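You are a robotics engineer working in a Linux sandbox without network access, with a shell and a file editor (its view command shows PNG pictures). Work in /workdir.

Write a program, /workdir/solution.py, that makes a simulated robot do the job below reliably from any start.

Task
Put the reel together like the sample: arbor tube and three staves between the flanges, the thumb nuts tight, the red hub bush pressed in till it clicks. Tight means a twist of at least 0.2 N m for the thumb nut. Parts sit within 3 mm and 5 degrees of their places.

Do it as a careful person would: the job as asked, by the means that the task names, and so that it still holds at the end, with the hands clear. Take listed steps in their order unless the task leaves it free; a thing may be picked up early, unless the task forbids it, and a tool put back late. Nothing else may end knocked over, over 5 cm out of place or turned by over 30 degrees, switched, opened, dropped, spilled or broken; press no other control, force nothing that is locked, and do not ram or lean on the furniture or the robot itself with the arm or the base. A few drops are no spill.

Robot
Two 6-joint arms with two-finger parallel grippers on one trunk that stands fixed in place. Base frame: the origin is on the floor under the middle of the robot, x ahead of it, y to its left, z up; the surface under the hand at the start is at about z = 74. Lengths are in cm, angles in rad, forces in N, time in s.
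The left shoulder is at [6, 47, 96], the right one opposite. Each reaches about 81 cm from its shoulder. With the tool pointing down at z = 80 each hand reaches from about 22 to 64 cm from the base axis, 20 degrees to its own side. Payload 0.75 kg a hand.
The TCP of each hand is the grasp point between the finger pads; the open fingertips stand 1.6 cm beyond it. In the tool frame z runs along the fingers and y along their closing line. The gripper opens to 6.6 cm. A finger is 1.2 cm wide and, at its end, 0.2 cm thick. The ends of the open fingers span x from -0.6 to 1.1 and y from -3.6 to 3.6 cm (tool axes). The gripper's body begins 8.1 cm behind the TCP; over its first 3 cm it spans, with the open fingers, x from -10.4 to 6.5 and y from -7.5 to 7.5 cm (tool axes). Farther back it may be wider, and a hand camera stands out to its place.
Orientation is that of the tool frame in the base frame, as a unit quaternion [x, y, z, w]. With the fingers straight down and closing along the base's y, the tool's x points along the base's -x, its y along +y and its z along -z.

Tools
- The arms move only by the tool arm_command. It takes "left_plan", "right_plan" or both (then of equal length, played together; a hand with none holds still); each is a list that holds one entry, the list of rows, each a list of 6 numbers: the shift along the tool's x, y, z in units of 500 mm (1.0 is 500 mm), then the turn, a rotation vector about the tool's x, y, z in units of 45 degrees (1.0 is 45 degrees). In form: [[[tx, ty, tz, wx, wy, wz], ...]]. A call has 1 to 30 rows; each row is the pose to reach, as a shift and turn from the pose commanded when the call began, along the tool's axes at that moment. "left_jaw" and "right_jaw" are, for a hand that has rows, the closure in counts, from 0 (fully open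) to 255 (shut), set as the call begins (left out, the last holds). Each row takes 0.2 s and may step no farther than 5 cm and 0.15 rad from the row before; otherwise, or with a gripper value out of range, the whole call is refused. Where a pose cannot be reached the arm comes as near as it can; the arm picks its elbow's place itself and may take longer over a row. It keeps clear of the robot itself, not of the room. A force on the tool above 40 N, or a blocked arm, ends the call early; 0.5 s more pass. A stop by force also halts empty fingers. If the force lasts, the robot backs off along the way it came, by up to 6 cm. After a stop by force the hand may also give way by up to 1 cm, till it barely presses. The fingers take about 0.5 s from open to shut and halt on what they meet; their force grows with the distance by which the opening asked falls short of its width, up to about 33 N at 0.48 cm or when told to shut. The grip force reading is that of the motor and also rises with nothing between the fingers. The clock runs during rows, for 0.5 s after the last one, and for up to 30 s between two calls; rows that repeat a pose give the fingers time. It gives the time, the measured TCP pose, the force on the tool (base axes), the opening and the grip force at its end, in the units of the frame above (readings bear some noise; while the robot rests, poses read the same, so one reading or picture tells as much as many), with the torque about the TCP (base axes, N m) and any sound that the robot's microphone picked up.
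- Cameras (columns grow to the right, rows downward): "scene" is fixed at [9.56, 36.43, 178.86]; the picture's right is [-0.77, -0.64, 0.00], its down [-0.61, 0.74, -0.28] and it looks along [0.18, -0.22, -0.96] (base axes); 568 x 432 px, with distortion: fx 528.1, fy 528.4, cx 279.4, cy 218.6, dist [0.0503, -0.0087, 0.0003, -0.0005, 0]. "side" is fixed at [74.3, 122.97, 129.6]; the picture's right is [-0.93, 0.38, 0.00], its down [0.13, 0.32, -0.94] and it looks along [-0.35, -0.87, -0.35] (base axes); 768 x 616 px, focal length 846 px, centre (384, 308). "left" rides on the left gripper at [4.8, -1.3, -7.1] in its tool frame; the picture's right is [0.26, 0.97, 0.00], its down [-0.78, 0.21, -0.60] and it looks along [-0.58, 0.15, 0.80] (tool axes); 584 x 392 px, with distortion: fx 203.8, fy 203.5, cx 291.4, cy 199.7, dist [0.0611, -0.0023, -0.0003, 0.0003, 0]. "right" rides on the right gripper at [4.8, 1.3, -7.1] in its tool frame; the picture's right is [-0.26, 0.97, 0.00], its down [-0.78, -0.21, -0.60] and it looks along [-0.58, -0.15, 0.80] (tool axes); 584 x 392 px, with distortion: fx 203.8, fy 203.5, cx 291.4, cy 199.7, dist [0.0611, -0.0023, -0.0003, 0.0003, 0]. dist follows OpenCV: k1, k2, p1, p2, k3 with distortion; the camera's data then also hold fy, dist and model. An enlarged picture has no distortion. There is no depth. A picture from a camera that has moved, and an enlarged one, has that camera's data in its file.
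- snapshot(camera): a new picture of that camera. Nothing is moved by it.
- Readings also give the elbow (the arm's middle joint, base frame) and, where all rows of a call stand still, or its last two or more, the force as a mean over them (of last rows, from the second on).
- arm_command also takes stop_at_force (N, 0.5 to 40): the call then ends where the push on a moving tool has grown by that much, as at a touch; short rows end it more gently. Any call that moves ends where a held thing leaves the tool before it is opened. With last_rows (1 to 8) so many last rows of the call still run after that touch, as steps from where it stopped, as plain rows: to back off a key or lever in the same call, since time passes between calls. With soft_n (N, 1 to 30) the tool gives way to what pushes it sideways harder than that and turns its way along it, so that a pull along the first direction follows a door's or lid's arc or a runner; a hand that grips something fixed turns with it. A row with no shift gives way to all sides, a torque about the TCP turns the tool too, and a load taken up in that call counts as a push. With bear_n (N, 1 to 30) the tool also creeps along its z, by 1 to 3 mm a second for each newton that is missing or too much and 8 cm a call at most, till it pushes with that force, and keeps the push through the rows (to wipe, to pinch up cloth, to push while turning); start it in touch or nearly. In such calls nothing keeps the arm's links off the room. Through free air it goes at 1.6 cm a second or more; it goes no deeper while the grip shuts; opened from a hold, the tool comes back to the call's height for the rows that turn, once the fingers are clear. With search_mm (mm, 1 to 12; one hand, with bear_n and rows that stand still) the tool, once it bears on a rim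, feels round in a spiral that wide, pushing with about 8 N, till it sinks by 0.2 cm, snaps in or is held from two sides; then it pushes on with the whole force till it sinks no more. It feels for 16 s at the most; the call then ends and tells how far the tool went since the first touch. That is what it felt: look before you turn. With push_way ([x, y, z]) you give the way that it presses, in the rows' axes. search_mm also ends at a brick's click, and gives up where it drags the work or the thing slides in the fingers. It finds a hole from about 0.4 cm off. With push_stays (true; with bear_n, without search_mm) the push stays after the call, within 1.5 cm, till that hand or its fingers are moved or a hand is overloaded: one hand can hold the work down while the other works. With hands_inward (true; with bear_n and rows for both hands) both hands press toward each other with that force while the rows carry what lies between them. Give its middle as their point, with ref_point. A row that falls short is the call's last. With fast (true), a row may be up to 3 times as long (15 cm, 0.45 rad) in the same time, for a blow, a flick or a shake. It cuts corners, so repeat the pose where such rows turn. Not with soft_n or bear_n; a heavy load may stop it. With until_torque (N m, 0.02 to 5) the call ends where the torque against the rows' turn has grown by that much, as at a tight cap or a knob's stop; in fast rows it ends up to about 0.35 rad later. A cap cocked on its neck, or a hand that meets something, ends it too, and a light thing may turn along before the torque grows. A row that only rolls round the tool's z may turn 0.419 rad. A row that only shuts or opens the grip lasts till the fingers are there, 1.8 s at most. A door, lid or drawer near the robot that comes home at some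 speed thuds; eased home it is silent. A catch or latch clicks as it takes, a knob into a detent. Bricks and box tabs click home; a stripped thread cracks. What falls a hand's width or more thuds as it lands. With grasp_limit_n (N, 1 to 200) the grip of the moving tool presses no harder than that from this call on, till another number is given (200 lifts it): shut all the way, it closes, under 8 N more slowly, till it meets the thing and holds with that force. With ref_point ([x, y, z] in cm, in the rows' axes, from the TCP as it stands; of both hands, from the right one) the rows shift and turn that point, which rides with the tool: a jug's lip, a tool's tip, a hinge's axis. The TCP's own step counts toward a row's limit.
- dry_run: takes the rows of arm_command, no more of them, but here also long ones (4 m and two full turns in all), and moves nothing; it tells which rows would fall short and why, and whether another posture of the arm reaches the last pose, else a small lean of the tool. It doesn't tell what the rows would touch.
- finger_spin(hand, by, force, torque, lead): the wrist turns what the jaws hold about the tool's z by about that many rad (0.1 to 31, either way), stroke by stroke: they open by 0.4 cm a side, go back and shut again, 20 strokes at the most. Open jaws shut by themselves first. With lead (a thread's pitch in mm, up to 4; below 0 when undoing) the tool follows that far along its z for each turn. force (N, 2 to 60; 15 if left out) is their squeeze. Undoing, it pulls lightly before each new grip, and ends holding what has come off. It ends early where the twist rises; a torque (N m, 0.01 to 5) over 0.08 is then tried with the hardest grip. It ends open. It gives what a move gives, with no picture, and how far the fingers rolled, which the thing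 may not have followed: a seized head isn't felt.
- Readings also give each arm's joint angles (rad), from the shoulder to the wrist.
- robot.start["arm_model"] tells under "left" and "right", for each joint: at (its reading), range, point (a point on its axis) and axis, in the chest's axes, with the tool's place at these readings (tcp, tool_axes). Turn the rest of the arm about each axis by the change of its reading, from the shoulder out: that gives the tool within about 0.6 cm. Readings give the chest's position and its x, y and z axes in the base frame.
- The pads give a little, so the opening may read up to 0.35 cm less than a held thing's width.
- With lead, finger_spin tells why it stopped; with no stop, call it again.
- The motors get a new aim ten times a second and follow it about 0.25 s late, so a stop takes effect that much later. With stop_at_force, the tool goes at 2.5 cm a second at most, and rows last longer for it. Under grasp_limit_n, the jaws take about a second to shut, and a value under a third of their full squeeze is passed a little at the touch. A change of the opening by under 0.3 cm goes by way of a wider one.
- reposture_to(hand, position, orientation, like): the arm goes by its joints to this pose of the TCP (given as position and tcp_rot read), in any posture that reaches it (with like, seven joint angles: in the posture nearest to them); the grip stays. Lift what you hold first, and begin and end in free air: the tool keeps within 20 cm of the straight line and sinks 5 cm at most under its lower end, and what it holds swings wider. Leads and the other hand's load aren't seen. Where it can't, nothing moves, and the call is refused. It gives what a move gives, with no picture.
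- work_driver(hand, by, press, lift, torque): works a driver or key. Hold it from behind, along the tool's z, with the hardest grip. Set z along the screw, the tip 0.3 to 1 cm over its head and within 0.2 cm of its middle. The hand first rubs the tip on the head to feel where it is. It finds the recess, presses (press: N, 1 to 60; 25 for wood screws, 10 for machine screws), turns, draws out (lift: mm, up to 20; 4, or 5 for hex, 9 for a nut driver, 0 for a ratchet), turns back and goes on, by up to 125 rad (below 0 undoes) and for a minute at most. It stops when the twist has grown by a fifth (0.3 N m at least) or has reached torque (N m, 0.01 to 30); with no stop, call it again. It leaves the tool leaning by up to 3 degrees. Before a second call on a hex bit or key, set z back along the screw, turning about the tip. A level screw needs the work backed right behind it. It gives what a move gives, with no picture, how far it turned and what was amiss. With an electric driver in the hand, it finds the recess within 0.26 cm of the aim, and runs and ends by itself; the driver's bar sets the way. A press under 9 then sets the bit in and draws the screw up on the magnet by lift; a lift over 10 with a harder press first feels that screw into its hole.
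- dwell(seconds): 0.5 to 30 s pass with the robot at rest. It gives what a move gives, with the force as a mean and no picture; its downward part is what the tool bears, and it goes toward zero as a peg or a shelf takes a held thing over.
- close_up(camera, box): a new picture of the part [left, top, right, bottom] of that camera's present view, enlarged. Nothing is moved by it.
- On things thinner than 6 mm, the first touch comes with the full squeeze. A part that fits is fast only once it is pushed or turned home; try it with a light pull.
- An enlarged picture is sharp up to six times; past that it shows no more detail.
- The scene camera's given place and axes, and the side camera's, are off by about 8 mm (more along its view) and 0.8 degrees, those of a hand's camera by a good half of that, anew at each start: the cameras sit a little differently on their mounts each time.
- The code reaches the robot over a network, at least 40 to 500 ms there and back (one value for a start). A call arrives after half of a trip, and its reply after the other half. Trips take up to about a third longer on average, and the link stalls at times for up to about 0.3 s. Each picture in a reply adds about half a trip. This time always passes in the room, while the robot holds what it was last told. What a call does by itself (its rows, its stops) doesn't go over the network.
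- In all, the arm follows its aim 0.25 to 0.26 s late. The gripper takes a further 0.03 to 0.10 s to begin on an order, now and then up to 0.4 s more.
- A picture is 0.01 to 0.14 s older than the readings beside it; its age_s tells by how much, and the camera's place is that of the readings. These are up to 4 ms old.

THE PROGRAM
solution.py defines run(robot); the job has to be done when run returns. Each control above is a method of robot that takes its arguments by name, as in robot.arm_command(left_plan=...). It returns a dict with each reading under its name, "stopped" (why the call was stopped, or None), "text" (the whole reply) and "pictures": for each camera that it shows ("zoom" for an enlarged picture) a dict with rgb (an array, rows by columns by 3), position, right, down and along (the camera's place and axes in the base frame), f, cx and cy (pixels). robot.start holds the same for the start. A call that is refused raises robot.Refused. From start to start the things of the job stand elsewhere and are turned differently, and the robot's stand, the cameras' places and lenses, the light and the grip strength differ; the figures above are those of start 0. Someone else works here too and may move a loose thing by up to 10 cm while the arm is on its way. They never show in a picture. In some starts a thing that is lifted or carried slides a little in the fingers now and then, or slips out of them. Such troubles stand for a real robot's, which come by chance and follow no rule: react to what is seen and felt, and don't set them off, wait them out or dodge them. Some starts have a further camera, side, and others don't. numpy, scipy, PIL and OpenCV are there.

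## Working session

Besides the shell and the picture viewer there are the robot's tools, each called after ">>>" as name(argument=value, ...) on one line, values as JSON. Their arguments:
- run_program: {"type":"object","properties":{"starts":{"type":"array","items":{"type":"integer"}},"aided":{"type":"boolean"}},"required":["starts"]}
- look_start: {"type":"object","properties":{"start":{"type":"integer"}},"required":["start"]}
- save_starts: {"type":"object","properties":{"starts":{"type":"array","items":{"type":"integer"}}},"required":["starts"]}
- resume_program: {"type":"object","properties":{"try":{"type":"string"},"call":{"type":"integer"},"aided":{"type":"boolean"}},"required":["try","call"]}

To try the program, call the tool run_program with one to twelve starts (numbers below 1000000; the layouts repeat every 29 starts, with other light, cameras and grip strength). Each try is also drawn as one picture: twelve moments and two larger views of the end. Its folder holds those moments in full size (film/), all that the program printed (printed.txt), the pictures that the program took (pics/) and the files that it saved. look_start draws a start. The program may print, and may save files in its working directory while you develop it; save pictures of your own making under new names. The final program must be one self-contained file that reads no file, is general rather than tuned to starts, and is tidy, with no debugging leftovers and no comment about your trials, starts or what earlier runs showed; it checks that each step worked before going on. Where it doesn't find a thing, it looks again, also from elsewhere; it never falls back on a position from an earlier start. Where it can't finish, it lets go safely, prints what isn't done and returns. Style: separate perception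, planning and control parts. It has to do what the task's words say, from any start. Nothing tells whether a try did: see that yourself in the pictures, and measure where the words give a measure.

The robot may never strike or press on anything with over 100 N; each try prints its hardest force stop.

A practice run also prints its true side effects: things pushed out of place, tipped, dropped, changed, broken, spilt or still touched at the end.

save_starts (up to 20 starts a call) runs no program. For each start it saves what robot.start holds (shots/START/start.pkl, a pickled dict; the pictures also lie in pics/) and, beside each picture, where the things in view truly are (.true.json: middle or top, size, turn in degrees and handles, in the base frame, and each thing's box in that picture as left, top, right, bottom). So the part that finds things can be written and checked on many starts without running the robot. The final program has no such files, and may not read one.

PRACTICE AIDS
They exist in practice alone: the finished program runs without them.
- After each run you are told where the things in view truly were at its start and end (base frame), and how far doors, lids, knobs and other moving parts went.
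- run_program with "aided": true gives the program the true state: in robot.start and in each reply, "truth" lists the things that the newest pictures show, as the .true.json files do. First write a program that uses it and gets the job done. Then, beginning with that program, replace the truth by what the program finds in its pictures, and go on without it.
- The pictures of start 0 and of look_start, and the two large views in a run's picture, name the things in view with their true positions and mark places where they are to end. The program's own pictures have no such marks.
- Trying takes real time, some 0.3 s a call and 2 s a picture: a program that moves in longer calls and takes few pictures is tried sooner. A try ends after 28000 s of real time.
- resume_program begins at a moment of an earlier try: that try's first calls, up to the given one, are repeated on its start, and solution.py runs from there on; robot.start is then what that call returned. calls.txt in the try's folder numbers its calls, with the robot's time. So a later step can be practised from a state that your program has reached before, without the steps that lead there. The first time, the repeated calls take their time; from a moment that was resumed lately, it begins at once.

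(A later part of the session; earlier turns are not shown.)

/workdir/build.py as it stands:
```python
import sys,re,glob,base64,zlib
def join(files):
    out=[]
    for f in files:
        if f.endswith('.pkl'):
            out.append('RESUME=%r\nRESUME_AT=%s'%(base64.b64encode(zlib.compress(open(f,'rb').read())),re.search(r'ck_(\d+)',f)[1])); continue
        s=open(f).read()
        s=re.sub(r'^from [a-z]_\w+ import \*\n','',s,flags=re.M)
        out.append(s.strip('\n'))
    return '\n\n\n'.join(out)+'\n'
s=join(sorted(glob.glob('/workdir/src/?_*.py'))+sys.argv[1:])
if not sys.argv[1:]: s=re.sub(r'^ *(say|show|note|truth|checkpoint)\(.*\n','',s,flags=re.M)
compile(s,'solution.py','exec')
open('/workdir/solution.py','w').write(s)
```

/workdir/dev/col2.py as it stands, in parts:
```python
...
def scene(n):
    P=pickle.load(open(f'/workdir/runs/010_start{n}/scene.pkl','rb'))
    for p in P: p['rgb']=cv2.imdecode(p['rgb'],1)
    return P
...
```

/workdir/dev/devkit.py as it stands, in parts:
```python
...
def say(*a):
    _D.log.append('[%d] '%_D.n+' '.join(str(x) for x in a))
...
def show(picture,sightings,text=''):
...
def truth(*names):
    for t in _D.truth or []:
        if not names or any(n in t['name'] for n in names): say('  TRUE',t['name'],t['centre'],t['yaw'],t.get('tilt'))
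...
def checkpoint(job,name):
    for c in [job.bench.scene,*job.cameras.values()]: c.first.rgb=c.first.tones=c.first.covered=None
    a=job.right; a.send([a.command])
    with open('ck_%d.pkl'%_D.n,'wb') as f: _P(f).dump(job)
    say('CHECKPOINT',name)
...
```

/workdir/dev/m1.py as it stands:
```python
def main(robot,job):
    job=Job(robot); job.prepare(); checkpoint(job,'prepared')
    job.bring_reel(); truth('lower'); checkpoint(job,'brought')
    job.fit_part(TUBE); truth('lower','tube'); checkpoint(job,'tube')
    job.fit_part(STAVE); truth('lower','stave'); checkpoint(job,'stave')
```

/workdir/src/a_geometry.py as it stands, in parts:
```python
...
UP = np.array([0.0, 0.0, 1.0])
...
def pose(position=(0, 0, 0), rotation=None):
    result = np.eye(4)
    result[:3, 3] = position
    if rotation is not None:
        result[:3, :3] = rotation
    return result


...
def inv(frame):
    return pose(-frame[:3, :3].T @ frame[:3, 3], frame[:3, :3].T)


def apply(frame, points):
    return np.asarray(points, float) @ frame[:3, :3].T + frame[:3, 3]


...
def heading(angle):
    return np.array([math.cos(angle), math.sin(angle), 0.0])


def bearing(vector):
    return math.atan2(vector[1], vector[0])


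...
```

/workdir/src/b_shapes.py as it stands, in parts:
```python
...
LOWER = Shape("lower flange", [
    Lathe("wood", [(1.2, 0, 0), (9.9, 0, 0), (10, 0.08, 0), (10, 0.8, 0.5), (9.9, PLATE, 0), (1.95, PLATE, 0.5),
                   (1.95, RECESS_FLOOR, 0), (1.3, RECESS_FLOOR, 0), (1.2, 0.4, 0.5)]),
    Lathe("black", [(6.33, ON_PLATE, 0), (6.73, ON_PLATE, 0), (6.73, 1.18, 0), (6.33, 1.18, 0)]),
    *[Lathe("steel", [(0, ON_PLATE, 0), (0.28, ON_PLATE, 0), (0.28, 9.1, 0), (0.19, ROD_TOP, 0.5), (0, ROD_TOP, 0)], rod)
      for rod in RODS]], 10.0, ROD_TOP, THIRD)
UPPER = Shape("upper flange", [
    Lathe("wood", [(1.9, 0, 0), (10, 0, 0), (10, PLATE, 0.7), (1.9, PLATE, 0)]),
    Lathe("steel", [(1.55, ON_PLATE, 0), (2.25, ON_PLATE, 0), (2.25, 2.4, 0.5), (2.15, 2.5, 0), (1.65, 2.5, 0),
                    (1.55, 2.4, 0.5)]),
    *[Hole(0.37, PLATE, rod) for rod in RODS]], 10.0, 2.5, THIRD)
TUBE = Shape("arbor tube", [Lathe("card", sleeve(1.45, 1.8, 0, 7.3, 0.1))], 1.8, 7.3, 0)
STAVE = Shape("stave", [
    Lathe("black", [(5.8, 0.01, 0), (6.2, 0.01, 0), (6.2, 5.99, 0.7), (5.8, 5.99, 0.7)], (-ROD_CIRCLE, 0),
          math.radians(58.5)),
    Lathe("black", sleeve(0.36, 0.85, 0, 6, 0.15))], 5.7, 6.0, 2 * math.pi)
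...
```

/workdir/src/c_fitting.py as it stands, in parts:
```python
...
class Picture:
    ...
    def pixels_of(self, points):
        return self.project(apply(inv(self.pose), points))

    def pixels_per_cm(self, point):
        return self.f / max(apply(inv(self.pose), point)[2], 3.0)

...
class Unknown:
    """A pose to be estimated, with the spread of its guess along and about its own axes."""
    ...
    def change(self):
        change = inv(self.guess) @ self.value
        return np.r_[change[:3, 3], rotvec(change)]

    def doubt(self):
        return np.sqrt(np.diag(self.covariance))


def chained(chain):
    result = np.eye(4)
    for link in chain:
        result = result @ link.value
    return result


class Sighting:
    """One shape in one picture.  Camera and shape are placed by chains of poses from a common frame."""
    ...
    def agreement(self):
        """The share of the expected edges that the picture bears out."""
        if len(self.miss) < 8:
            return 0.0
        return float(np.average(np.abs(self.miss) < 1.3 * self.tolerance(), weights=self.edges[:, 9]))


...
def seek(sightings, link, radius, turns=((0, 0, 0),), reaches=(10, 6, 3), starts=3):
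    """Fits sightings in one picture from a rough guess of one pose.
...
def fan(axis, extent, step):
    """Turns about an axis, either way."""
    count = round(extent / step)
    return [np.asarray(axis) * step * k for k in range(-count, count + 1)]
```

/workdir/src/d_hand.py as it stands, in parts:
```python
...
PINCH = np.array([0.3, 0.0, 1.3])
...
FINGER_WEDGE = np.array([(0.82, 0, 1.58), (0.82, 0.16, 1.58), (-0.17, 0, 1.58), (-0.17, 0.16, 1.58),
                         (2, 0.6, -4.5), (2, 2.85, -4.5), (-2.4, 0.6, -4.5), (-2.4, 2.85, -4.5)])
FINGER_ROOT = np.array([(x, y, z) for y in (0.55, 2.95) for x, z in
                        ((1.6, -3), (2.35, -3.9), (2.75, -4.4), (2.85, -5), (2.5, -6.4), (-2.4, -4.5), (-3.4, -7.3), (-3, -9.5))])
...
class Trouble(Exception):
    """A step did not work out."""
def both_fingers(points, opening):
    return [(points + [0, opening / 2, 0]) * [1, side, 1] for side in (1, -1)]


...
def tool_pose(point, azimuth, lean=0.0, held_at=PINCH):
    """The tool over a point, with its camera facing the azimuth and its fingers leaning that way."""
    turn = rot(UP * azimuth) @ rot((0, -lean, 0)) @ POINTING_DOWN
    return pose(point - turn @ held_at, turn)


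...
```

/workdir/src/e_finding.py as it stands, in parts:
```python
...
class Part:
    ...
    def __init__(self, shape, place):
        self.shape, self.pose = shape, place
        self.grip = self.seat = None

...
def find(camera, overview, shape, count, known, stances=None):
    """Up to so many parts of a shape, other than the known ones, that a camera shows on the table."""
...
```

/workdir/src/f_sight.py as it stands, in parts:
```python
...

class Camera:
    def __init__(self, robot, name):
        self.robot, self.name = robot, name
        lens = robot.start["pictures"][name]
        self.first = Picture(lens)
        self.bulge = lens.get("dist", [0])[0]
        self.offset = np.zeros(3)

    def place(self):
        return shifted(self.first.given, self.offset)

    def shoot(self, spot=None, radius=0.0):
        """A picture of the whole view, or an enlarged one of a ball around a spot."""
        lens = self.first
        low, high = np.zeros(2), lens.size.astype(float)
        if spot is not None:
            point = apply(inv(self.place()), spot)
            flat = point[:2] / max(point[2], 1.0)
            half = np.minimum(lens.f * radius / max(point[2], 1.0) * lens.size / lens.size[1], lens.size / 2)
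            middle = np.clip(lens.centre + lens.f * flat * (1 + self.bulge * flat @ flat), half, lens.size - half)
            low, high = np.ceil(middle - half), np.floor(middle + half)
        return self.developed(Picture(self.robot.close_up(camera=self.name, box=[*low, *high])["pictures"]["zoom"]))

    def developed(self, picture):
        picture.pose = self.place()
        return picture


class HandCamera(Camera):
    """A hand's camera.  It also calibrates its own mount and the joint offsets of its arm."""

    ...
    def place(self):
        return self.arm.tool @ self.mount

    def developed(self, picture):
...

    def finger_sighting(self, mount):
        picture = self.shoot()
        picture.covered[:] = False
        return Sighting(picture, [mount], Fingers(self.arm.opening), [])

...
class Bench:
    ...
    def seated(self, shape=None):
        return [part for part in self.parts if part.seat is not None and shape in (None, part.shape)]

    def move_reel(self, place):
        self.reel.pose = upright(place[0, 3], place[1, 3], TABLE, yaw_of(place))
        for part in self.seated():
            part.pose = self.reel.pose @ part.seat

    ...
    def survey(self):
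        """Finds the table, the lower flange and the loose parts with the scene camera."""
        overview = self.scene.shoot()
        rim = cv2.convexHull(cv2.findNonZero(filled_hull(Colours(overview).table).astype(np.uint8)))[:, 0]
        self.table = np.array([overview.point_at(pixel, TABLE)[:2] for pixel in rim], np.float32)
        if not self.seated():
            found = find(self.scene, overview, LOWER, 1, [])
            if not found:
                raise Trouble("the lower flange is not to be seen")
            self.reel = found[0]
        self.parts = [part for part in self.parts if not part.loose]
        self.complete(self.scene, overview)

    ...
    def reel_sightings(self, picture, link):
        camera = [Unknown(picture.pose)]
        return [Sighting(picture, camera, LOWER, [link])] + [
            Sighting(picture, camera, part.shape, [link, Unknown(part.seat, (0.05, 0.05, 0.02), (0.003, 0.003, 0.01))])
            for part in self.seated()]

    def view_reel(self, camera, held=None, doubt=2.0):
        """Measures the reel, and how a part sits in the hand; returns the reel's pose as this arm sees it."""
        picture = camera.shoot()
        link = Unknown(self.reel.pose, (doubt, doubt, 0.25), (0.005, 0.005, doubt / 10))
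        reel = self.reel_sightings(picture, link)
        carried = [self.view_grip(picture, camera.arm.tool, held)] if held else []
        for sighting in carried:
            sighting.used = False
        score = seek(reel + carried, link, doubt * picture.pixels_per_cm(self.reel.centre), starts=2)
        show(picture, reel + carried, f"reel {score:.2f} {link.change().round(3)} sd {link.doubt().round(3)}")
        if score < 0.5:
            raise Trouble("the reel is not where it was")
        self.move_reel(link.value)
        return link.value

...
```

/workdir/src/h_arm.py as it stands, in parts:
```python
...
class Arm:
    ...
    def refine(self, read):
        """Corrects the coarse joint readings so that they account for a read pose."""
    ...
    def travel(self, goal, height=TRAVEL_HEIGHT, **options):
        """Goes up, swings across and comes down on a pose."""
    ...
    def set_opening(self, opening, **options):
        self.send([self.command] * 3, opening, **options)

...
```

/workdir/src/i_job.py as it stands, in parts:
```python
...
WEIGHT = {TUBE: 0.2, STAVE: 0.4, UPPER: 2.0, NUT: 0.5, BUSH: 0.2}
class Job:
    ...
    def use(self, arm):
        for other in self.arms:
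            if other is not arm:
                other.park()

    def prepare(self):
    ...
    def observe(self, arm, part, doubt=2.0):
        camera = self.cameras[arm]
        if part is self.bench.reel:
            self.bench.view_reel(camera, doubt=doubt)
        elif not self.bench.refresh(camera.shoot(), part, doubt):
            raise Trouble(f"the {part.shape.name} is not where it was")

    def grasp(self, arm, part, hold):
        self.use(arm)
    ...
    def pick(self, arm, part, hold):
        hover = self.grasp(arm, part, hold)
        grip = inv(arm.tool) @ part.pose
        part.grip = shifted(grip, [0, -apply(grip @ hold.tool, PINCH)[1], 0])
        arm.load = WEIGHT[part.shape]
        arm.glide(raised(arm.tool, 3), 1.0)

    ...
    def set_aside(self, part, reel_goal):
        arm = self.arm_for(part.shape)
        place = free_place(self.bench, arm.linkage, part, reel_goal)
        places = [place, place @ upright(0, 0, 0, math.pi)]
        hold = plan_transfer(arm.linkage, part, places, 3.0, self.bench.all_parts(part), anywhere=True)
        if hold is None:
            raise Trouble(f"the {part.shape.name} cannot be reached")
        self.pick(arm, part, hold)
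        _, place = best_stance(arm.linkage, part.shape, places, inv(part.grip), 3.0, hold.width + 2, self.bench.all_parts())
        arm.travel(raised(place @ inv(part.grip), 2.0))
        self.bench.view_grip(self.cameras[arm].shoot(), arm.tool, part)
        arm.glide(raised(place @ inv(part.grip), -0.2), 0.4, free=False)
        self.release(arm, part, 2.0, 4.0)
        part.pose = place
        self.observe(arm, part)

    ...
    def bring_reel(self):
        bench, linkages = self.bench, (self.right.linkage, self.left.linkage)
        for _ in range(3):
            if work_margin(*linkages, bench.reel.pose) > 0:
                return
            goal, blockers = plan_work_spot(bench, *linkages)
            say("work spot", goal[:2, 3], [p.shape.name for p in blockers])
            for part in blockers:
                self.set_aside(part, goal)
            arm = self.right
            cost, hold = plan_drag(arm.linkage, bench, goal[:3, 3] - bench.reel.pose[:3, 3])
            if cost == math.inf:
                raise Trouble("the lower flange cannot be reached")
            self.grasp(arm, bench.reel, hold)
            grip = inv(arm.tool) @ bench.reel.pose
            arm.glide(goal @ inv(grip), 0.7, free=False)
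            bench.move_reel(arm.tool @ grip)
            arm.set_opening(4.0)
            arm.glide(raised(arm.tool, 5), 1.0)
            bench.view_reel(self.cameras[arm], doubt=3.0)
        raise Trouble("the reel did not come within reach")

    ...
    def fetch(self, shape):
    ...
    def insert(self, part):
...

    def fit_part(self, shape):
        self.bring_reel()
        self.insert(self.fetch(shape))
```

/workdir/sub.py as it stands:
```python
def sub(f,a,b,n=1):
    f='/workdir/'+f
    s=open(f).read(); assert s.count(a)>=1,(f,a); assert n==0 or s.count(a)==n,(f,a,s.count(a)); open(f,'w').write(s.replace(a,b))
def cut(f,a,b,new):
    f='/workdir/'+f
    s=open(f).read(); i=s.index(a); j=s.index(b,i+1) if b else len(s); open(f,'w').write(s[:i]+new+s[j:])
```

View /workdir/start0/pics/000_side.png

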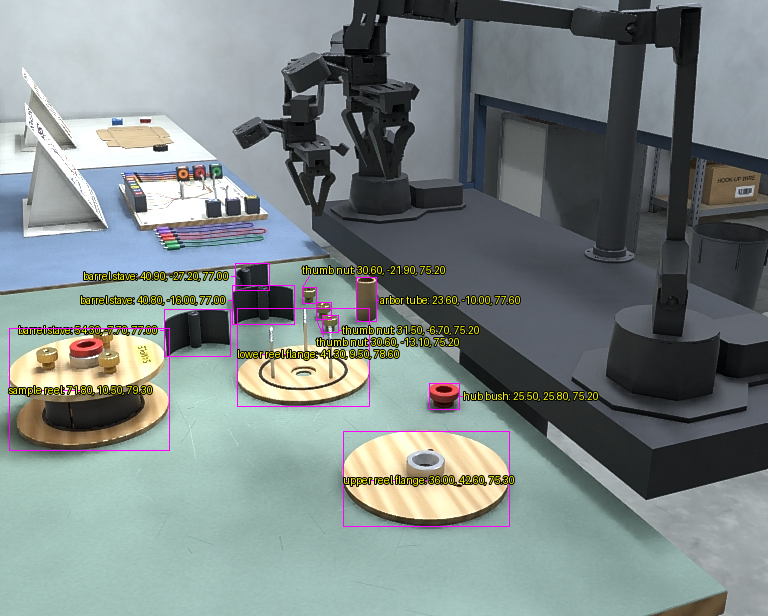

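```bash
cd /workdir && ./L | head -120; ls runs; ls runs/012_start6; head -30 truth.txt
```

```text
/workdir/runs/012_start6
[4] find lower flange [52.  2. 75.] 0.95
[5] find upper flange [49. 31. 75.] 0.91
[6] find hub bush [32. 14. 75.] 0.89
[7] find arbor tube [ 41. -20.  78.] 0.94
[8] find stave [ 56. -24.  77.] 0.96
[9] find stave [ 63. -16.  77.] 0.93
[10] find stave [ 60. -31.  77.] 0.95
[11] find thumb nut [ 33. -33.  75.] 0.83
[12] find thumb nut [ 34. -28.  75.] 0.8
[13] find thumb nut [ 43. -30.  75.] 0.79
[32] left 6 off [  7.   8.  -0. -35.  32.  23.] base [ 0.1  -0.15  0.45] rms [0.7 0.6 1.2 1.3 1.3 0.4] mount [ 0.02   0.268  0.806 -0.006 -0.    -0.005] [50.73 -1.5  74.45]
[52] right 5 off [ 33.  10. -12. -83. -10. -12.] base [-0.41 -0.08  0.21] rms [0.8 0.7 1.8 2.2 1.6 1.1] mount [ 0.255 -0.436  0.018 -0.004 -0.001  0.002] [51.07 -1.57 74.45]
[53] CHECKPOINT prepared
[53] work spot [38. -9.] []
[55] v1 reel 0.94 [-0.029  0.008  0.064 -0.     0.003 -0.   ] sd [0.01  0.01  0.021 0.002 0.002 0.004]
[58] v2 reel 0.94 [ 0.005 -0.007  0.097 -0.002  0.002  0.001] sd [0.008 0.009 0.015 0.002 0.002 0.003]
[61] grasp miss [0.03 0.02 0.14]
[62] width 0.52 0.58 24.5
[66] v3 reel 0.74 [ 1.571 -1.367  0.099 -0.     0.    -0.112] sd [0.011 0.012 0.027 0.004 0.003 0.019]
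[66]   TRUE lower reel flange [40.1, -9.9, 78.6] -102.0 0
[67] CHECKPOINT brought
[69] v4 refresh arbor tube 0.83 [ 0.02 -0.3   0.09 -0.    0.    0.  ]
[72] v5 refresh arbor tube 0.91 [-0.03  0.02 -0.   -0.    0.   -0.  ]
[75] grasp miss [-0.01 -0.01 -0.05]
[76] width 3.35 3.6 24.2
[79] v6 grip 0.86 [-0.049 -0.024  0.011  0.005  0.    -0.   ] sd [0.024 0.014 0.039 0.005 0.005 0.   ]
[79] v7 reel 0.80 [-0.027  0.025  0.113 -0.001  0.002 -0.036] sd [0.011 0.01  0.019 0.003 0.003 0.011]
[83] v8 grip 0.80 [ 0.015 -0.006 -0.014  0.003  0.002  0.   ] sd [0.027 0.015 0.041 0.007 0.006 0.   ]
[83] v9 reel 0.83 [ 0.004  0.01   0.133 -0.003  0.002 -0.023] sd [0.01  0.01  0.015 0.003 0.003 0.012]
[86] over [-0.02 -0.02 -0.43]
[87] down [ 0.06 -0.08  0.56] [-0.7, -1.7, 1.8]
[88] v10 grip 0.85 [ 0.025  0.012 -0.026 -0.007  0.012  0.   ] sd [0.026 0.015 0.041 0.006 0.005 0.   ]
[88] v11 reel 0.83 [ 0.004  0.009  0.133 -0.002  0.002 -0.014] sd [0.01  0.01  0.014 0.002 0.003 0.009]
[88] seen [-0.12  0.1  -0.54] [0.002 0.016 0.013]
[89] home [ 0.01 -0.1   0.13] [-0.8, -0.9, -0.7]
[93] v12 reel 0.81 [-0.032 -0.037  0.094 -0.004  0.002  0.01 ] sd [0.011 0.01  0.019 0.003 0.003 0.011]
[93]   TRUE lower reel flange [40.1, -9.9, 78.6] -102.0 0
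[93]   TRUE arbor tube [40.1, -9.8, 78.1] -62.0 0
[94] CHECKPOINT tube
[96] v13 refresh stave 0.90 [ 0.13 -0.33 -0.03 -0.    0.   -0.  ]
[99] v14 refresh stave 0.89 [-0.01  0.03  0.02 -0.    0.   -0.  ]
[100] grasp miss [ 0.03  0.01 -0.03]
[101] width 2.0 2.05 24.2
[104] v15 grip 0.87 [-0.082 -0.013 -0.031  0.001 -0.003 -0.01 ] sd [0.034 0.016 0.037 0.005 0.005 0.006]
[104] v16 reel 0.72 [ 0.043  0.076  0.064 -0.003  0.001 -0.132] sd [0.015 0.018 0.035 0.004 0.003 0.011]
[109] v17 grip 0.85 [-0.061  0.004  0.047 -0.004 -0.011 -0.007] sd [0.04  0.017 0.039 0.006 0.006 0.007]
[109] v18 reel 0.78 [-0.014 -0.019  0.07  -0.002  0.002  0.002] sd [0.015 0.018 0.031 0.004 0.003 0.009]
[115] over [-0.08 -0.08 -0.53]
[116] down [-0.26 -0.39  0.09] [4.1, 3.8, 6.7]
[117] v19 grip 0.80 [-0.133 -0.011  0.115 -0.013 -0.001 -0.007] sd [0.044 0.018 0.043 0.007 0.007 0.007]
[117] v20 reel 0.79 [ 0.01   0.006  0.074 -0.002  0.001 -0.001] sd [0.015 0.018 0.029 0.003 0.003 0.01 ]
[117] seen [ 0.15  0.57 -0.2 ] [0.014 0.007 0.01 ]
[119] v21 grip 0.81 [-0.032 -0.007  0.032 -0.005  0.002 -0.004] sd [0.044 0.019 0.043 0.007 0.007 0.007]
[119] v22 reel 0.77 [ 0.001  0.004  0.037 -0.002  0.001 -0.004] sd [0.014 0.018 0.031 0.003 0.003 0.009]
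[123] v23 grip 0.81 [-0.003  0.001  0.007 -0.004  0.002 -0.001] sd [0.043 0.018 0.042 0.007 0.007 0.007]
[123] v24 reel 0.75 [ 0.01  -0.009  0.071 -0.002  0.002  0.003] sd [0.015 0.017 0.031 0.003 0.003 0.01 ]
[129] over [ 0.01  0.03 -0.42]
[130] down [ 0.03 -0.03  1.12] [3.6, 2.3, -1.0]
[131] v25 grip 0.76 [-0.109  0.001  0.099 -0.011 -0.005  0.005] sd [0.045 0.019 0.051 0.007 0.008 0.008]
[131] v26 reel 0.87 [ 0.002  0.013  0.089 -0.002 -0.001 -0.113] sd [0.014 0.015 0.027 0.003 0.002 0.005]
[131] seen [-0.13  0.74 -1.27] [0.004 0.02  0.108]
[132] home [ 0.09 -0.05  0.22] [-2.3, -1.7, -1.2]
[136] v27 reel 0.91 [-0.022 -0.195  0.087 -0.001  0.001 -0.019] sd [0.01  0.014 0.02  0.002 0.002 0.005]
[136]   TRUE lower reel flange [40.1, -10.1, 78.6] -103.0 0
[136]   TRUE barrel stave [62.9, -19.5, 77.0] -100.0 0
[136]   TRUE barrel stave [44.7, -11.1, 77.9] -12.0 0
[136]   TRUE barrel stave [57.9, -33.2, 77.0] -105.0 0
[137] CHECKPOINT stave
003_start1
004_start5
005_start18
006_start18
007_start17
008_start9
009_start9
010_start10
010_start11
010_start15
010_start18
010_start23
010_start6
011_start6
012_start6
calls.txt
ck_137.pkl
ck_53.pkl
ck_67.pkl
ck_94.pkl
film
film.png
log.txt
notes.pkl
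pics
printed.txt
solution.py
v001.jpg
v002.jpg
v003.jpg
v004.jpg
v005.jpg
v006.jpg
v007.jpg
v008.jpg
v009.jpg
v010.jpg
v011.jpg
v012.jpg
v013.jpg
v014.jpg
v015.jpg
v016.jpg
v017.jpg
v018.jpg
v019.jpg
v020.jpg
v021.jpg
v022.jpg
v023.jpg
v024.jpg
v025.jpg
v026.jpg
v027.jpg
START 0 [34.84, 23.22, 108.81] [34.85, -4.53, 97.77] [0.01, -0.0, 96.0] {'scene': ((432, 568), 528, [10.0, 36.0, 179.0]), 'right': ((392, 584), 204, [30.0, -3.0, 105.0]), 'left': ((392, 584), 204, [30.0, 22.0, 116.0]), 'side': ((616, 768), 846, [74.0, 123.0, 130.0])}
    arbor tube [23.6, -10.0, 77.6] [3.6, 3.6, 7.3] -43.0 0 [74.0, 81.3] {}
    barrel stave [40.8, -16.0, 77.0] [3.2, 10.6, 6.0] -103.0 0 [74.0, 80.0] {}
    barrel stave [40.9, -27.2, 77.0] [3.2, 10.6, 6.0] -45.0 0 [74.0, 80.0] {}
    barrel stave [54.3, -7.7, 77.0] [3.2, 10.6, 6.0] -85.0 0 [74.0, 80.0] {}
    hub bush [25.5, 25.8, 75.2] [4.3, 4.3, 2.4] -106.0 0 [74.0, 76.4] {}
    lower reel flange [41.3, 9.5, 78.6] [20.0, 20.0, 9.2] -82.0 0 [74.0, 83.2] {}
    sample reel [71.8, 10.5, 79.3] [20.0, 20.0, 10.5] -90.0 0 [74.0, 84.5] {}
    thumb nut [30.6, -21.9, 75.2] [2.6, 2.6, 2.5] -120.0 0 [74.0, 76.5] {}
    thumb nut [30.6, -13.1, 75.2] [2.6, 2.6, 2.5] 64.0 0 [74.0, 76.5] {}
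    thumb nut [31.5, -6.7, 75.2] [2.6, 2.6, 2.5] -93.0 0 [74.0, 76.5] {}
    upper reel flange [36.0, 42.6, 75.3] [19.3, 19.3, 2.5] -92.0 0 [74.0, 76.5] {}
START 1 [26.23, 12.37, 107.15] [28.19, -5.87, 104.6] [-0.01, 0.0, 96.01] {'scene': ((432, 568), 456, [56.0, 4.0, 188.0]), 'right': ((392, 584), 204, [23.0, -5.0, 112.0]), 'left': ((392, 584), 204, [22.0, 11.0, 114.0]), 'side': ((616, 768), 846, [78.0, 86.0, 130.0])}
    arbor tube [32.7, -6.4, 77.6] [3.6, 3.6, 7.3] -22.0 0 [74.0, 81.3] {}
    barrel stave [52.5, -9.6, 77.0] [3.2, 10.6, 6.0] -160.0 0 [74.0, 80.0] {}
    barrel stave [58.4, -21.1, 77.0] [3.2, 10.6, 6.0] -74.0 0 [74.0, 80.0] {}
    barrel stave [63.0, -31.0, 77.0] [3.2, 10.6, 6.0] -84.0 0 [74.0, 80.0] {}
    hub bush [35.2, 14.9, 75.2] [4.3, 4.3, 2.4] -124.0 0 [74.0, 76.4] {}
    lower reel flange [51.9, 11.0, 78.6] [20.0, 20.0, 9.2] -96.0 0 [74.0, 83.2] {}
    thumb nut [34.8, -25.9, 75.2] [2.6, 2.6, 2.5] -84.0 0 [74.0, 76.5] {}
    thumb nut [40.5, -20.4, 75.2] [2.6, 2.6, 2.5] -96.0 0 [74.0, 76.5] {}
    thumb nut [43.8, -15.4, 75.2] [2.6, 2.6, 2.5] -96.0 0 [74.0, 76.5] {}
    upper reel flange [48.6, 36.2, 75.3] [19.3, 19.3, 2.5] -99.0 0 [74.0, 76.5] {}
START 2 [31.01, 17.1, 105.6] [33.64, -10.39, 97.88] [0.0, 0.0, 96.01] {'scene': ((432, 568), 409, [59.0, -20.0, 177.0]), 'right': ((392, 584), 204, [29.0, -9.0, 105.0]), 'left': ((392, 584), 204, [26.0, 16.0, 113.0]), 'side': ((616, 768), 743, [10.0, -78.0, 120.0])}
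    arbor tube [33.5, -12.7, 77.6] [3.6, 3.6, 7.3] -127.0 0 [74.0, 81.3] {}
    barrel stave [47.3, -32.2, 77.0] [3.2, 10.6, 6.0] -70.0 0 [74.0, 80.0] {}
    barrel stave [53.3, -12.5, 77.0] [3.2, 10.6, 6.0] -106.0 0 [74.0, 80.0] {}
    barrel stave [59.2, -21.5, 77.0] [3.2, 10.6, 6.0] -86.0 0 [74.0, 80.0] {}
    hub bush [28.7, 17.3, 75.2] [4.3, 4.3, 2.4] -70.0 0 [74.0, 76.4] {}
    lower reel flange [48.3, 4.8, 78.6] [20.0, 20.0, 9.2] -88.0 0 [74.0, 83.2] {}
```

```bash
cd /workdir && cat sub.py L V && python - <<'EOF'
from sub import *
f='src/f_sight.py'
cut(f,'    def developed(self, picture):\n        self.arm.refine','    def finger_sighting','''    def developed(self, picture):
        self.arm.refine(picture.given @ inv(self.given_mount))
        picture.pose = self.place()
        cover_fingers(picture, self.arm)
        return picture

''')
sub(f,'''class Camera:
''','''def cover_fingers(picture, arm):
    covered = picture.covered.astype(np.uint8)
    for points in both_fingers(FINGER_WEDGE, arm.opening) + both_fingers(FINGER_ROOT, arm.opening):
        corners = cv2.convexHull(np.rint(picture.pixels_of(apply(arm.tool, points))).astype(np.int32))
        cv2.fillConvexPoly(covered, corners, 1)
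        cv2.polylines(covered, [corners], True, 1, 4 + int(picture.f / 100))
    picture.covered = covered > 0


class Camera:
''')
cut(f,'    def view_reel(',None,'''    def view_reel(self, camera, held=None, doubt=2.0, twist=0.2):
        """Measures the reel, and how a part sits in a hand; returns the reel's pose as this camera sees it."""
        picture = camera.shoot()
        link = Unknown(self.reel.pose, (doubt, doubt, 0.25), (0.005, 0.005, 0.1 + twist))
        reel = self.reel_sightings(picture, link)
        carried = [self.view_grip(picture, held)] if held else []
        for sighting in carried:
            sighting.used = False
        seek(reel + carried, link, doubt * picture.pixels_per_cm(self.reel.centre), starts=2)
        score = seek(reel + carried, link, 2, fan(UP, twist, 0.035), (6, 3), 2)
        show(picture, reel + carried, f"reel {score:.2f} {link.change().round(3)} sd {link.doubt().round(3)} {[round(s.agreement(), 2) for s in reel]}")
        if score < 0.5:
            raise Trouble("the reel is not where it was")
        self.move_reel(link.value)
        return link.value

    def view_grip(self, picture, part):
        """Corrects how a part sits in the hand."""
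        tool = part.hand.tool
        cover_fingers(picture, part.hand)
        link = Unknown(tool @ pose(PINCH), (0.3, 0.1, 0.3), (0.02, 0.15, 0.05 if part.shape.period else 0))
        sighting = Sighting(picture, [Unknown(picture.pose)], part.shape, [link, Unknown(pose(-PINCH) @ part.grip)])
        score = seek([sighting], link, 20, fan((0, 1, 0), 0.3, 0.04))
        show(picture, [sighting], f"grip {score:.2f} {link.change().round(3)} sd {link.doubt().round(3)}")
        part.grip = inv(tool) @ chained(sighting.place)
        return sighting
''')
sub('src/e_finding.py','self.grip = self.seat = None','self.hand = self.grip = self.seat = None')
f='src/i_job.py'
sub(f,'        arm.load = WEIGHT[part.shape]','        part.hand, arm.load = arm, WEIGHT[part.shape]')
sub(f,'self.bench.view_grip(self.cameras[arm].shoot(), arm.tool, part)','self.bench.view_grip(self.cameras[arm].shoot(), part)')
sub(f,'bench.view_reel(self.cameras[arm], doubt=3.0)','bench.view_reel(self.cameras[arm], doubt=3.0, twist=1.05)')
sub(f,'''        camera = self.cameras[arm]
        loose = [other for other in bench.parts if other.loose]
''','''        camera = self.cameras[arm]
        if shape is UPPER:
            camera = self.cameras[self.right]
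            self.right.travel(watching_pose(self.right.linkage, bench.reel.pose))
            bench.view_reel(camera)
        loose = [other for other in bench.parts if other.loose]
''')
open('src/g_planning.py','a').write('''

def watching_pose(linkage, reel):
    """A tool pose beside the reel from which the hand's camera overlooks it."""
    toward = bearing(reel[:3, 3] - linkage.shoulder)
    return tool_pose(reel[:3, 3] - 17 * heading(toward) + 15 * UP, toward + 0.2, 0.25)
''')
open('dev/m1.py','w').write('''def main(robot,job):
    job=Job(robot); job.prepare(); checkpoint(job,'prepared')
    job.bring_reel(); truth('lower'); checkpoint(job,'brought')
    job.fit_part(TUBE); truth('lower','tube'); checkpoint(job,'tube')
    for k in range(3):
        job.fit_part(STAVE); truth('lower','stave'); checkpoint(job,'stave')
    job.fit_part(UPPER); truth('lower','upper'); checkpoint(job,'upper')
''')
EOF
python build.py dev/devkit.py dev/m1.py
```

```text
def sub(f,a,b,n=1):
    f='/workdir/'+f
    s=open(f).read(); assert s.count(a)>=1,(f,a); assert n==0 or s.count(a)==n,(f,a,s.count(a)); open(f,'w').write(s.replace(a,b))
def cut(f,a,b,new):
    f='/workdir/'+f
    s=open(f).read(); i=s.index(a); j=s.index(b,i+1) if b else len(s); open(f,'w').write(s[:i]+new+s[j:])
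#!/bin/bash
# L [run-dir] : log of the newest run
d=${1:-$(ls -d /workdir/runs/* | tail -1)}; echo $d; cat $d/log.txt
#!/usr/bin/env python
import sys,glob; sys.path.append('/workdir'); from mont import mont; import cv2
a=sys.argv[1:]; d=a.pop(0) if a[0].startswith('runs') else sorted(glob.glob('/workdir/runs/*'))[-1]
n=len(a); cols=1 if n==1 else 2 if n<=6 else 3
mont([cv2.imread('%s/v%03d.jpg'%(d,int(k))) for k in a],cols,'/workdir/view/a.png',{1:1,2:.55,3:.4}[cols])
```

>>> run_program(starts=[6], aided=true)

```text
start 6: the program ran to its end; ended at 195 s after 91 calls; force stops 0; side effects: none; picture: runs/013_start6/film.png
truly, at the start (base frame, cm): lower reel flange middle [51.2, -1.5, 78.6], turned -77.0 degrees; arbor tube middle [40.1, -22.9, 77.6], turned -80.0 degrees; upper reel flange middle [48.1, 28.0, 75.3], turned -42.0 degrees; barrel stave middle [62.9, -19.5, 77.0], turned -100.0 degrees; barrel stave middle [54.8, -25.6, 77.0], turned -86.0 degrees; barrel stave middle [57.9, -33.2, 77.0], turned -105.0 degrees; hub bush middle [31.2, 12.2, 75.2], turned -104.0 degrees; thumb nut middle [33.1, -30.5, 75.2], turned -75.0 degrees; thumb nut middle [42.0, -33.0, 75.2], turned -93.0 degrees; thumb nut middle [31.9, -35.7, 75.2], turned -124.0 degrees
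truly, at the end (base frame, cm): lower reel flange middle [39.7, -10.2, 78.6], turned -108.0 degrees; arbor tube middle [39.6, -10.3, 78.1], turned -66.0 degrees; upper reel flange middle [48.1, 28.0, 75.3], turned -42.0 degrees; barrel stave middle [62.9, -19.5, 77.0], turned -100.0 degrees; barrel stave middle [49.1, -23.1, 77.0], turned -87.0 degrees; barrel stave middle [57.9, -33.2, 77.0], turned -105.0 degrees; hub bush middle [31.2, 12.2, 75.2], turned -104.0 degrees; thumb nut middle [33.1, -30.5, 75.2], turned -75.0 degrees; thumb nut middle [42.0, -33.0, 75.2], turned -93.0 degrees; thumb nut middle [31.9, -35.7, 75.2], turned -124.0 degrees; sample reel middle [81.8, -4.5, 79.3], turned -90.0 degrees
ick
    hover = self.grasp(arm, part, hold)
  File "solution.py", line 1478, in grasp
    self.observe(arm, part)
    ~~~~~~~~~~~~^^^^^^^^^^^
  File "solution.py", line 1472, in observe
    raise Trouble(f"the {part.shape.name} is not where it was")
<run_path>.Trouble: the stave is not where it was
```

```bash
cd /workdir && ./L | sed -n 11,60p && python - <<'EOF'
from sub import *
f='src/f_sight.py'
sub(f,'''        if not self.seated():
            found = find(self.scene, overview, LOWER, 1, [])
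''','''        if self.seated():
            self.view_reel(self.scene.shoot(self.reel.centre, 22), doubt=12, twist=1.05)
        else:
            found = find(self.scene, overview, LOWER, 1, [])
''')
sub(f,'''    def view_reel(self, camera, held=None, doubt=2.0, twist=0.2):
        """Measures the reel, and how a part sits in a hand; returns the reel's pose as this camera sees it."""
        picture = camera.shoot()
''','''    def view_reel(self, picture, held=None, doubt=2.0, twist=0.2):
        """Measures the reel, and how a part sits in a hand; returns the reel's pose as this camera sees it."""
''')
f='src/i_job.py'
sub(f,'view_reel(camera','view_reel(camera.shoot()',0)
sub(f,'view_reel(self.cameras[arm],','view_reel(self.cameras[arm].shoot(),')
cut(f,'    def fit_part(',None,'''    def recover(self):
        for part in self.bench.parts:
            if part.grip is not None:
                raise RuntimeError("held")
        for arm in self.arms:
            if arm.opening < 5:
                arm.set_opening(arm.opening + 1.5)
        self.use(None)
        self.bench.survey()

    def fit_part(self, shape):
        for _ in range(4):
            try:
                self.bring_reel()
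                return self.insert(self.fetch(shape))
            except Trouble as trouble:
                say("TROUBLE", trouble)
                self.recover()
''')
EOF
python build.py dev/devkit.py dev/m1.py
```

```text
[13] find thumb nut [ 34. -28.  75.] 0.8
[32] left 7 off [  7.   4.  12. -34.  25.  26.] base [ 0.14 -0.18  0.59] rms [1.5 1.  1.3 1.1 1.3 0.8] mount [ 0.019  0.261  0.808 -0.006 -0.    -0.005] [50.74 -1.45 74.45]
[52] right 5 off [ 36.   9.  -8. -83. -13. -13.] base [-0.3  -0.11  0.26] rms [0.8 0.8 1.4 2.1 1.6 1.8] mount [ 0.256 -0.439  0.02  -0.005 -0.001  0.002] [51.02 -1.5  74.45]
[53] CHECKPOINT prepared
[53] work spot [37. -9.] []
[55] v1 reel 0.93 [-0.019  0.003  0.057  0.     0.003  0.001] sd [0.009 0.009 0.019 0.002 0.002 0.004] [0.95]
[58] v2 reel 0.95 [-0.008  0.014  0.101 -0.002  0.002  0.   ] sd [0.007 0.008 0.014 0.002 0.002 0.003] [0.97]
[58] grasp miss [-0.02 -0.06  0.04]
[59] width 0.5 0.58 24.1
[63] v3 reel 0.94 [ 1.847 -1.867  0.095 -0.002  0.001 -0.525] sd [0.009 0.01  0.022 0.002 0.003 0.005] [0.96]
[63]   TRUE lower reel flange [39.7, -10.2, 78.6] -108.0 0
[64] CHECKPOINT brought
[66] v4 refresh arbor tube 0.89 [ 0.01 -0.36  0.09 -0.    0.   -0.  ]
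[69] v5 refresh arbor tube 0.92 [ 0.    0.02  0.02 -0.    0.   -0.  ]
[69] grasp miss [0.05 0.   0.09]
[70] width 3.36 3.6 23.9
[73] v6 grip 0.87 [ 0.023 -0.03   0.061  0.01   0.005 -0.   ] sd [0.023 0.013 0.035 0.005 0.004 0.   ]
[73] v7 reel 0.95 [-0.012  0.042  0.133 -0.002 -0.    -0.002] sd [0.008 0.008 0.016 0.002 0.002 0.004] [0.98]
[75] v8 grip 0.85 [ 0.005  0.001 -0.003  0.     0.001  0.   ] sd [0.023 0.013 0.036 0.005 0.005 0.   ]
[75] v9 reel 0.96 [ 0.    -0.019  0.128 -0.002 -0.001  0.   ] sd [0.007 0.007 0.013 0.001 0.002 0.004] [0.98]
[81] over [ 0.18  0.19 -0.32]
[82] down [0.04 0.05 0.55] [-2.8, -1.6, 2.5]
[83] v10 grip 0.86 [ 0.045 -0.001 -0.049  0.005  0.017 -0.   ] sd [0.025 0.014 0.037 0.006 0.004 0.   ]
[83] v11 reel 0.96 [-0.064 -0.067  0.151 -0.002  0.    -0.002] sd [0.008 0.007 0.011 0.001 0.002 0.005] [0.99]
[83] seen [-0.05 -0.11 -0.52] [-0.015  0.012  0.004]
[84] home [-0.04 -0.01  0.12] [-0.4, -1.6, -0.4]
[88] v12 reel 0.94 [ 0.018  0.029  0.096 -0.003  0.     0.002] sd [0.008 0.008 0.017 0.002 0.002 0.004] [0.97, 0.91]
[88]   TRUE lower reel flange [39.7, -10.2, 78.6] -108.0 0
[88]   TRUE arbor tube [39.6, -10.3, 78.1] -66.0 0
[89] CHECKPOINT tube
[91] v13 refresh stave 0.10 [-1.71  1.48 -0.01 -0.   -0.    0.01]
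[91] Traceback (most recent call last):
  File "solution.py", line 1667, in run
    try: main(robot, restore(robot) if 'RESUME' in globals() else None)
         ~~~~^^^^^^^^^^^^^^^^^^^^^^^^^^^^^^^^^^^^^^^^^^^^^^^^^^^^^^^^^^
  File "solution.py", line 1678, in main
    job.fit_part(STAVE); truth('lower','stave'); checkpoint(job,'stave')
    ~~~~~~~~~~~~^^^^^^^
  File "solution.py", line 1608, in fit_part
    self.insert(self.fetch(shape))
                ~~~~~~~~~~^^^^^^^
  File "solution.py", line 1560, in fetch
    self.pick(arm, part, hold)
    ~~~~~~~~~^^^^^^^^^^^^^^^^^
  File "solution.py", line 1491, in pick
    hover = self.grasp(arm, part, hold)
  File "solution.py", line 1478, in grasp
    self.observe(arm, part)
    ~~~~~~~~~~~~^^^^^^^^^^^
  File "solution.py", line 1472, in observe
```

>>> run_program(starts=[6], aided=true)

```text
start 6: the program ran to its end; ended at 503 s after 238 calls; force stops 0; side effects: none; picture: runs/014_start6/film.png
truly, at the start (base frame, cm): lower reel flange middle [51.2, -1.5, 78.6], turned -77.0 degrees; arbor tube middle [40.1, -22.9, 77.6], turned -80.0 degrees; upper reel flange middle [48.1, 28.0, 75.3], turned -42.0 degrees; barrel stave middle [62.9, -19.5, 77.0], turned -100.0 degrees; barrel stave middle [54.8, -25.6, 77.0], turned -86.0 degrees; barrel stave middle [57.9, -33.2, 77.0], turned -105.0 degrees; hub bush middle [31.2, 12.2, 75.2], turned -104.0 degrees; thumb nut middle [33.1, -30.5, 75.2], turned -75.0 degrees; thumb nut middle [42.0, -33.0, 75.2], turned -93.0 degrees; thumb nut middle [31.9, -35.7, 75.2], turned -124.0 degrees
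truly, at the end (base frame, cm): lower reel flange middle [40.3, -9.8, 78.6], turned -101.0 degrees; arbor tube middle [40.4, -9.7, 78.1], turned -60.0 degrees; upper reel flange middle [40.3, -9.8, 82.2], turned -101.0 degrees; barrel stave middle [38.8, -5.4, 77.9], turned 110.0 degrees; barrel stave middle [44.9, -10.7, 77.9], turned -11.0 degrees; barrel stave middle [37.3, -13.2, 77.9], turned -131.0 degrees; hub bush middle [31.2, 12.2, 75.2], turned -104.0 degrees; thumb nut middle [33.1, -30.5, 75.2], turned -75.0 degrees; thumb nut middle [42.0, -33.0, 75.2], turned -93.0 degrees; thumb nut middle [31.9, -35.7, 75.2], turned -124.0 degrees; sample reel middle [81.8, -4.5, 79.3], turned -90.0 degrees
[238] CHECKPOINT upper
```

```bash
cd /workdir && ./L | grep -v find | sed -n '28,$p' | cut -c1-200
```

```text
[95]   TRUE lower reel flange [40.2, -9.7, 78.6] -102.0 0
[95]   TRUE arbor tube [40.3, -9.7, 78.1] -62.0 0
[96] CHECKPOINT tube
[98] v13 refresh stave 0.90 [ 0.05 -0.36 -0.   -0.   -0.    0.  ]
[101] v14 refresh stave 0.91 [ 0.    0.01  0.03 -0.    0.   -0.  ]
[102] grasp miss [-0.01  0.03 -0.02]
[103] width 1.98 2.05 24.1
[106] v15 grip 0.89 [-0.071 -0.018  0.003  0.001 -0.002 -0.012] sd [0.034 0.016 0.036 0.005 0.005 0.006]
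[106] v16 reel 0.88 [-0.002  0.044  0.101 -0.003  0.    -0.   ] sd [0.013 0.014 0.029 0.003 0.002 0.005] [0.92, 0.84]
[111] v17 grip 0.87 [ 0.059  0.016 -0.113  0.01   0.014 -0.002] sd [0.031 0.014 0.033 0.005 0.005 0.006]
[111] v18 reel 0.92 [ 0.007  0.029  0.09  -0.002  0.    -0.   ] sd [0.012 0.014 0.026 0.003 0.002 0.005] [0.96, 0.88]
[117] over [ 0.06 -0.03 -0.4 ]
[118] down [-0.05  0.07  0.76] [1.6, 0.3, -0.3]
[119] v19 grip 0.88 [-0.061 -0.008  0.1   -0.011 -0.014  0.   ] sd [0.033 0.015 0.034 0.005 0.005 0.006]
[119] v20 reel 0.92 [ 0.007 -0.011  0.108 -0.002  0.002  0.004] sd [0.012 0.014 0.024 0.003 0.003 0.006] [0.96, 0.9]
[119] seen [ 0.01  0.13 -0.87] [ 0.012  0.01  -0.003]
[120] home [-0.03 -0.03  0.01] [-1.7, -1.2, -0.2]
[124] v21 reel 0.93 [ 0.013  0.043  0.121 -0.002  0.002  0.004] sd [0.01  0.013 0.018 0.002 0.002 0.004] [0.96, 0.97, 0.92]
[124]   TRUE lower reel flange [40.3, -9.7, 78.6] -102.0 0
[124]   TRUE barrel stave [62.9, -19.5, 77.0] -100.0 0
[124]   TRUE barrel stave [44.8, -10.7, 77.9] -12.0 0
[124]   TRUE barrel stave [57.9, -33.2, 77.0] -105.0 0
[125] CHECKPOINT stave
[128] v22 refresh stave 0.91 [ 0.13 -0.49 -0.05 -0.    0.    0.01]
[131] v23 refresh stave 0.88 [ 0.01  0.02  0.04 -0.    0.   -0.  ]
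[137] grasp miss [-0.02 -0.12 -0.12]
[138] width 2.0 2.05 23.6
[141] v24 grip 0.86 [ 0.003 -0.001 -0.122  0.01   0.013 -0.013] sd [0.031 0.015 0.036 0.005 0.005 0.006]
[141] v25 reel 0.87 [-0.112 -0.142  0.147 -0.004  0.001 -0.007] sd [0.016 0.014 0.033 0.002 0.003 0.005] [0.9, 0.89, 0.89]
[148] v26 grip 0.83 [-0.033 -0.023  0.105 -0.007 -0.009  0.007] sd [0.031 0.015 0.034 0.005 0.005 0.006]
[148] v27 reel 0.86 [-0.009  0.012  0.152 -0.004  0.002 -0.001] sd [0.015 0.014 0.029 0.002 0.003 0.005] [0.95, 0.79, 0.86]
[152] over [ 0.   -0.03 -0.33]
[153] down [-0.04  0.09  0.85] [-0.1, -0.7, -2.2]
[154] v28 grip 0.87 [-0.01  -0.008  0.018 -0.001  0.001  0.   ] sd [0.03  0.015 0.034 0.005 0.005 0.006]
[154] v29 reel 0.85 [-0.002 -0.     0.146 -0.004  0.002  0.004] sd [0.014 0.014 0.027 0.003 0.003 0.006] [0.92, 0.84, 0.84]
[154] seen [ 0.05  0.02 -0.89] [ 0.002  0.001 -0.006]
[155] home [-0.06  0.03  0.05] [1.8, 0.6, 3.5]
[159] v30 reel 0.92 [-0.016  0.004  0.132 -0.004  0.005 -0.003] sd [0.013 0.011 0.02  0.002 0.002 0.004] [0.98, 0.91, 0.91, 0.9]
[159]   TRUE lower reel flange [40.2, -9.7, 78.6] -102.0 0
[159]   TRUE barrel stave [62.9, -19.5, 77.0] -100.0 0
[159]   TRUE barrel stave [44.8, -10.7, 77.9] -12.0 0
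[159]   TRUE barrel stave [37.1, -13.1, 77.9] -132.0 0
[160] CHECKPOINT stave
[162] v31 refresh stave 0.84 [ 0.21 -0.23 -0.07 -0.    0.    0.01]
[165] v32 refresh stave 0.83 [-0.    0.01  0.07 -0.    0.   -0.  ]
[168] grasp miss [ 0.06  0.04 -0.  ]
[169] width 1.98 2.05 23.8
[172] v33 grip 0.87 [-0.042 -0.009 -0.066  0.001  0.003 -0.011] sd [0.014 0.017 0.032 0.005 0.004 0.005]
[177] v34 refresh stave 0.83 [ 0.2  -0.01 -0.02 -0.   -0.   -0.01]
[179] v35 refresh stave 0.93 [-0.05  0.01  0.04 -0.   -0.    0.  ]
[182] v36 refresh stave 0.91 [-0.    0.02 -0.01 -0.    0.   -0.  ]
[183] grasp miss [-0.04 -0.02 -0.  ]
[184] width 2.0 2.05 24.0
[188] v37 grip 0.82 [ 0.048 -0.043  0.054  0.001 -0.03   0.033] sd [0.041 0.017 0.048 0.005 0.006 0.007]
[188] v38 reel 0.87 [ 0.029  0.161  0.097  0.001 -0.    -0.001] sd [0.02  0.015 0.035 0.003 0.003 0.005] [0.89, 0.91, 0.88, 0.87]
[192] v39 grip 0.81 [-0.013 -0.002  0.03  -0.001  0.002 -0.002] sd [0.038 0.018 0.042 0.005 0.006 0.007]
[192] v40 reel 0.87 [ 0.002  0.018  0.12   0.    -0.    -0.002] sd [0.02  0.015 0.033 0.003 0.003 0.005] [0.88, 0.91, 0.91, 0.88]
[193] over [ 0.01  0.03 -0.29]
[194] down [0.02 0.01 0.87] [1.9, 2.2, -0.6]
[195] v41 grip 0.83 [-0.016 -0.    -0.02  -0.     0.    -0.006] sd [0.038 0.019 0.043 0.005 0.006 0.007]
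[195] v42 reel 0.87 [ 0.003  0.016  0.104  0.001  0.    -0.003] sd [0.02  0.014 0.033 0.003 0.003 0.005] [0.88, 0.88, 0.94, 0.87]
[195] seen [ 0.07  0.05 -0.82] [0.002 0.004 0.013]
[196] home [-0.    0.11  0.08] [-2.6, -4.0, -0.3]
[200] v43 reel 0.88 [-0.024 -0.03   0.123  0.001  0.002  0.005] sd [0.019 0.013 0.026 0.002 0.002 0.005] [0.9, 0.97, 0.92, 0.84, 0.87]
[200]   TRUE lower reel flange [40.2, -9.7, 78.6] -102.0 0
[200]   TRUE barrel stave [38.9, -5.3, 77.9] 109.0 0
[200]   TRUE barrel stave [44.8, -10.7, 77.9] -12.0 0
[200]   TRUE barrel stave [37.2, -13.1, 77.9] -132.0 0
[201] CHECKPOINT stave
[205] v44 refresh upper flange 0.95 [-0.34  0.52  0.18  0.    0.   -0.  ]
[208] v45 refresh upper flange 0.88 [-0.01 -0.02 -0.    0.    0.   -0.  ]
[211] grasp miss [0.01 0.06 0.01]
[212] width 4.56 4.5 24.3
[215] v46 reel 0.82 [ 0.18   0.003  0.042 -0.002  0.     0.002] sd [0.036 0.043 0.049 0.004 0.004 0.008] [0.92, 0.93, 1.0, 0.74, 0.67]
[217] v47 grip 0.80 [-0.319  0.014  0.06   0.006 -0.004 -0.007] sd [0.046 0.09  0.043 0.008 0.006 0.015]
[217] v48 reel 0.78 [-0.018 -0.061  0.081 -0.002  0.    -0.003] sd [0.051 0.056 0.096 0.004 0.005 0.013] [0.95, 0.62, 0.0, 0.74, 0.63]
[224] v49 grip 0.84 [ 0.006  0.     0.092 -0.    -0.001  0.   ] sd [0.046 0.089 0.053 0.008 0.008 0.014]
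[224] v50 reel 0.78 [ 0.027  0.001  0.043 -0.001 -0.001  0.044] sd [0.091 0.106 0.161 0.005 0.005 0.068] [0.88, 0.0, 0.0, 0.0, 0.0]
[230] over [ 0.13 -0.11 -0.36]
[231] down [ 0.05 -0.03  0.86] [1.7, -0.6, -3.8]
[232] v51 grip 0.79 [-0.048  0.01  -0.067  0.012  0.023 -0.004] sd [0.051 0.09  0.06  0.008 0.011 0.015]
[232] v52 reel 0.77 [ 0.021  0.064  0.028 -0.001 -0.001  0.   ] sd [0.071 0.069 0.137 0.005 0.005 0.073] [0.86, 0.0, 0.0, 0.0, 0.0]
[232] seen [-0.1  -0.05 -0.77] [ 0.002  0.029 -0.002]
[233] home [-0.03  0.3  -0.11] [-1.1, 0.6, -0.1]
[237] v53 reel 0.82 [ 0.08  -0.117  0.024 -0.    -0.001 -0.014] sd [0.041 0.042 0.048 0.003 0.004 0.012] [0.84, 0.87, 0.0, 0.0, 0.0, 0.0]
[237]   TRUE lower reel flange [40.3, -9.8, 78.6] -101.0 0
[237]   TRUE upper reel flange [40.3, -9.8, 82.2] -101.0 0
[238] CHECKPOINT upper
```

```bash
cd /workdir && ./V 45 46 48 50 52 53
```

```text
(no output)
```

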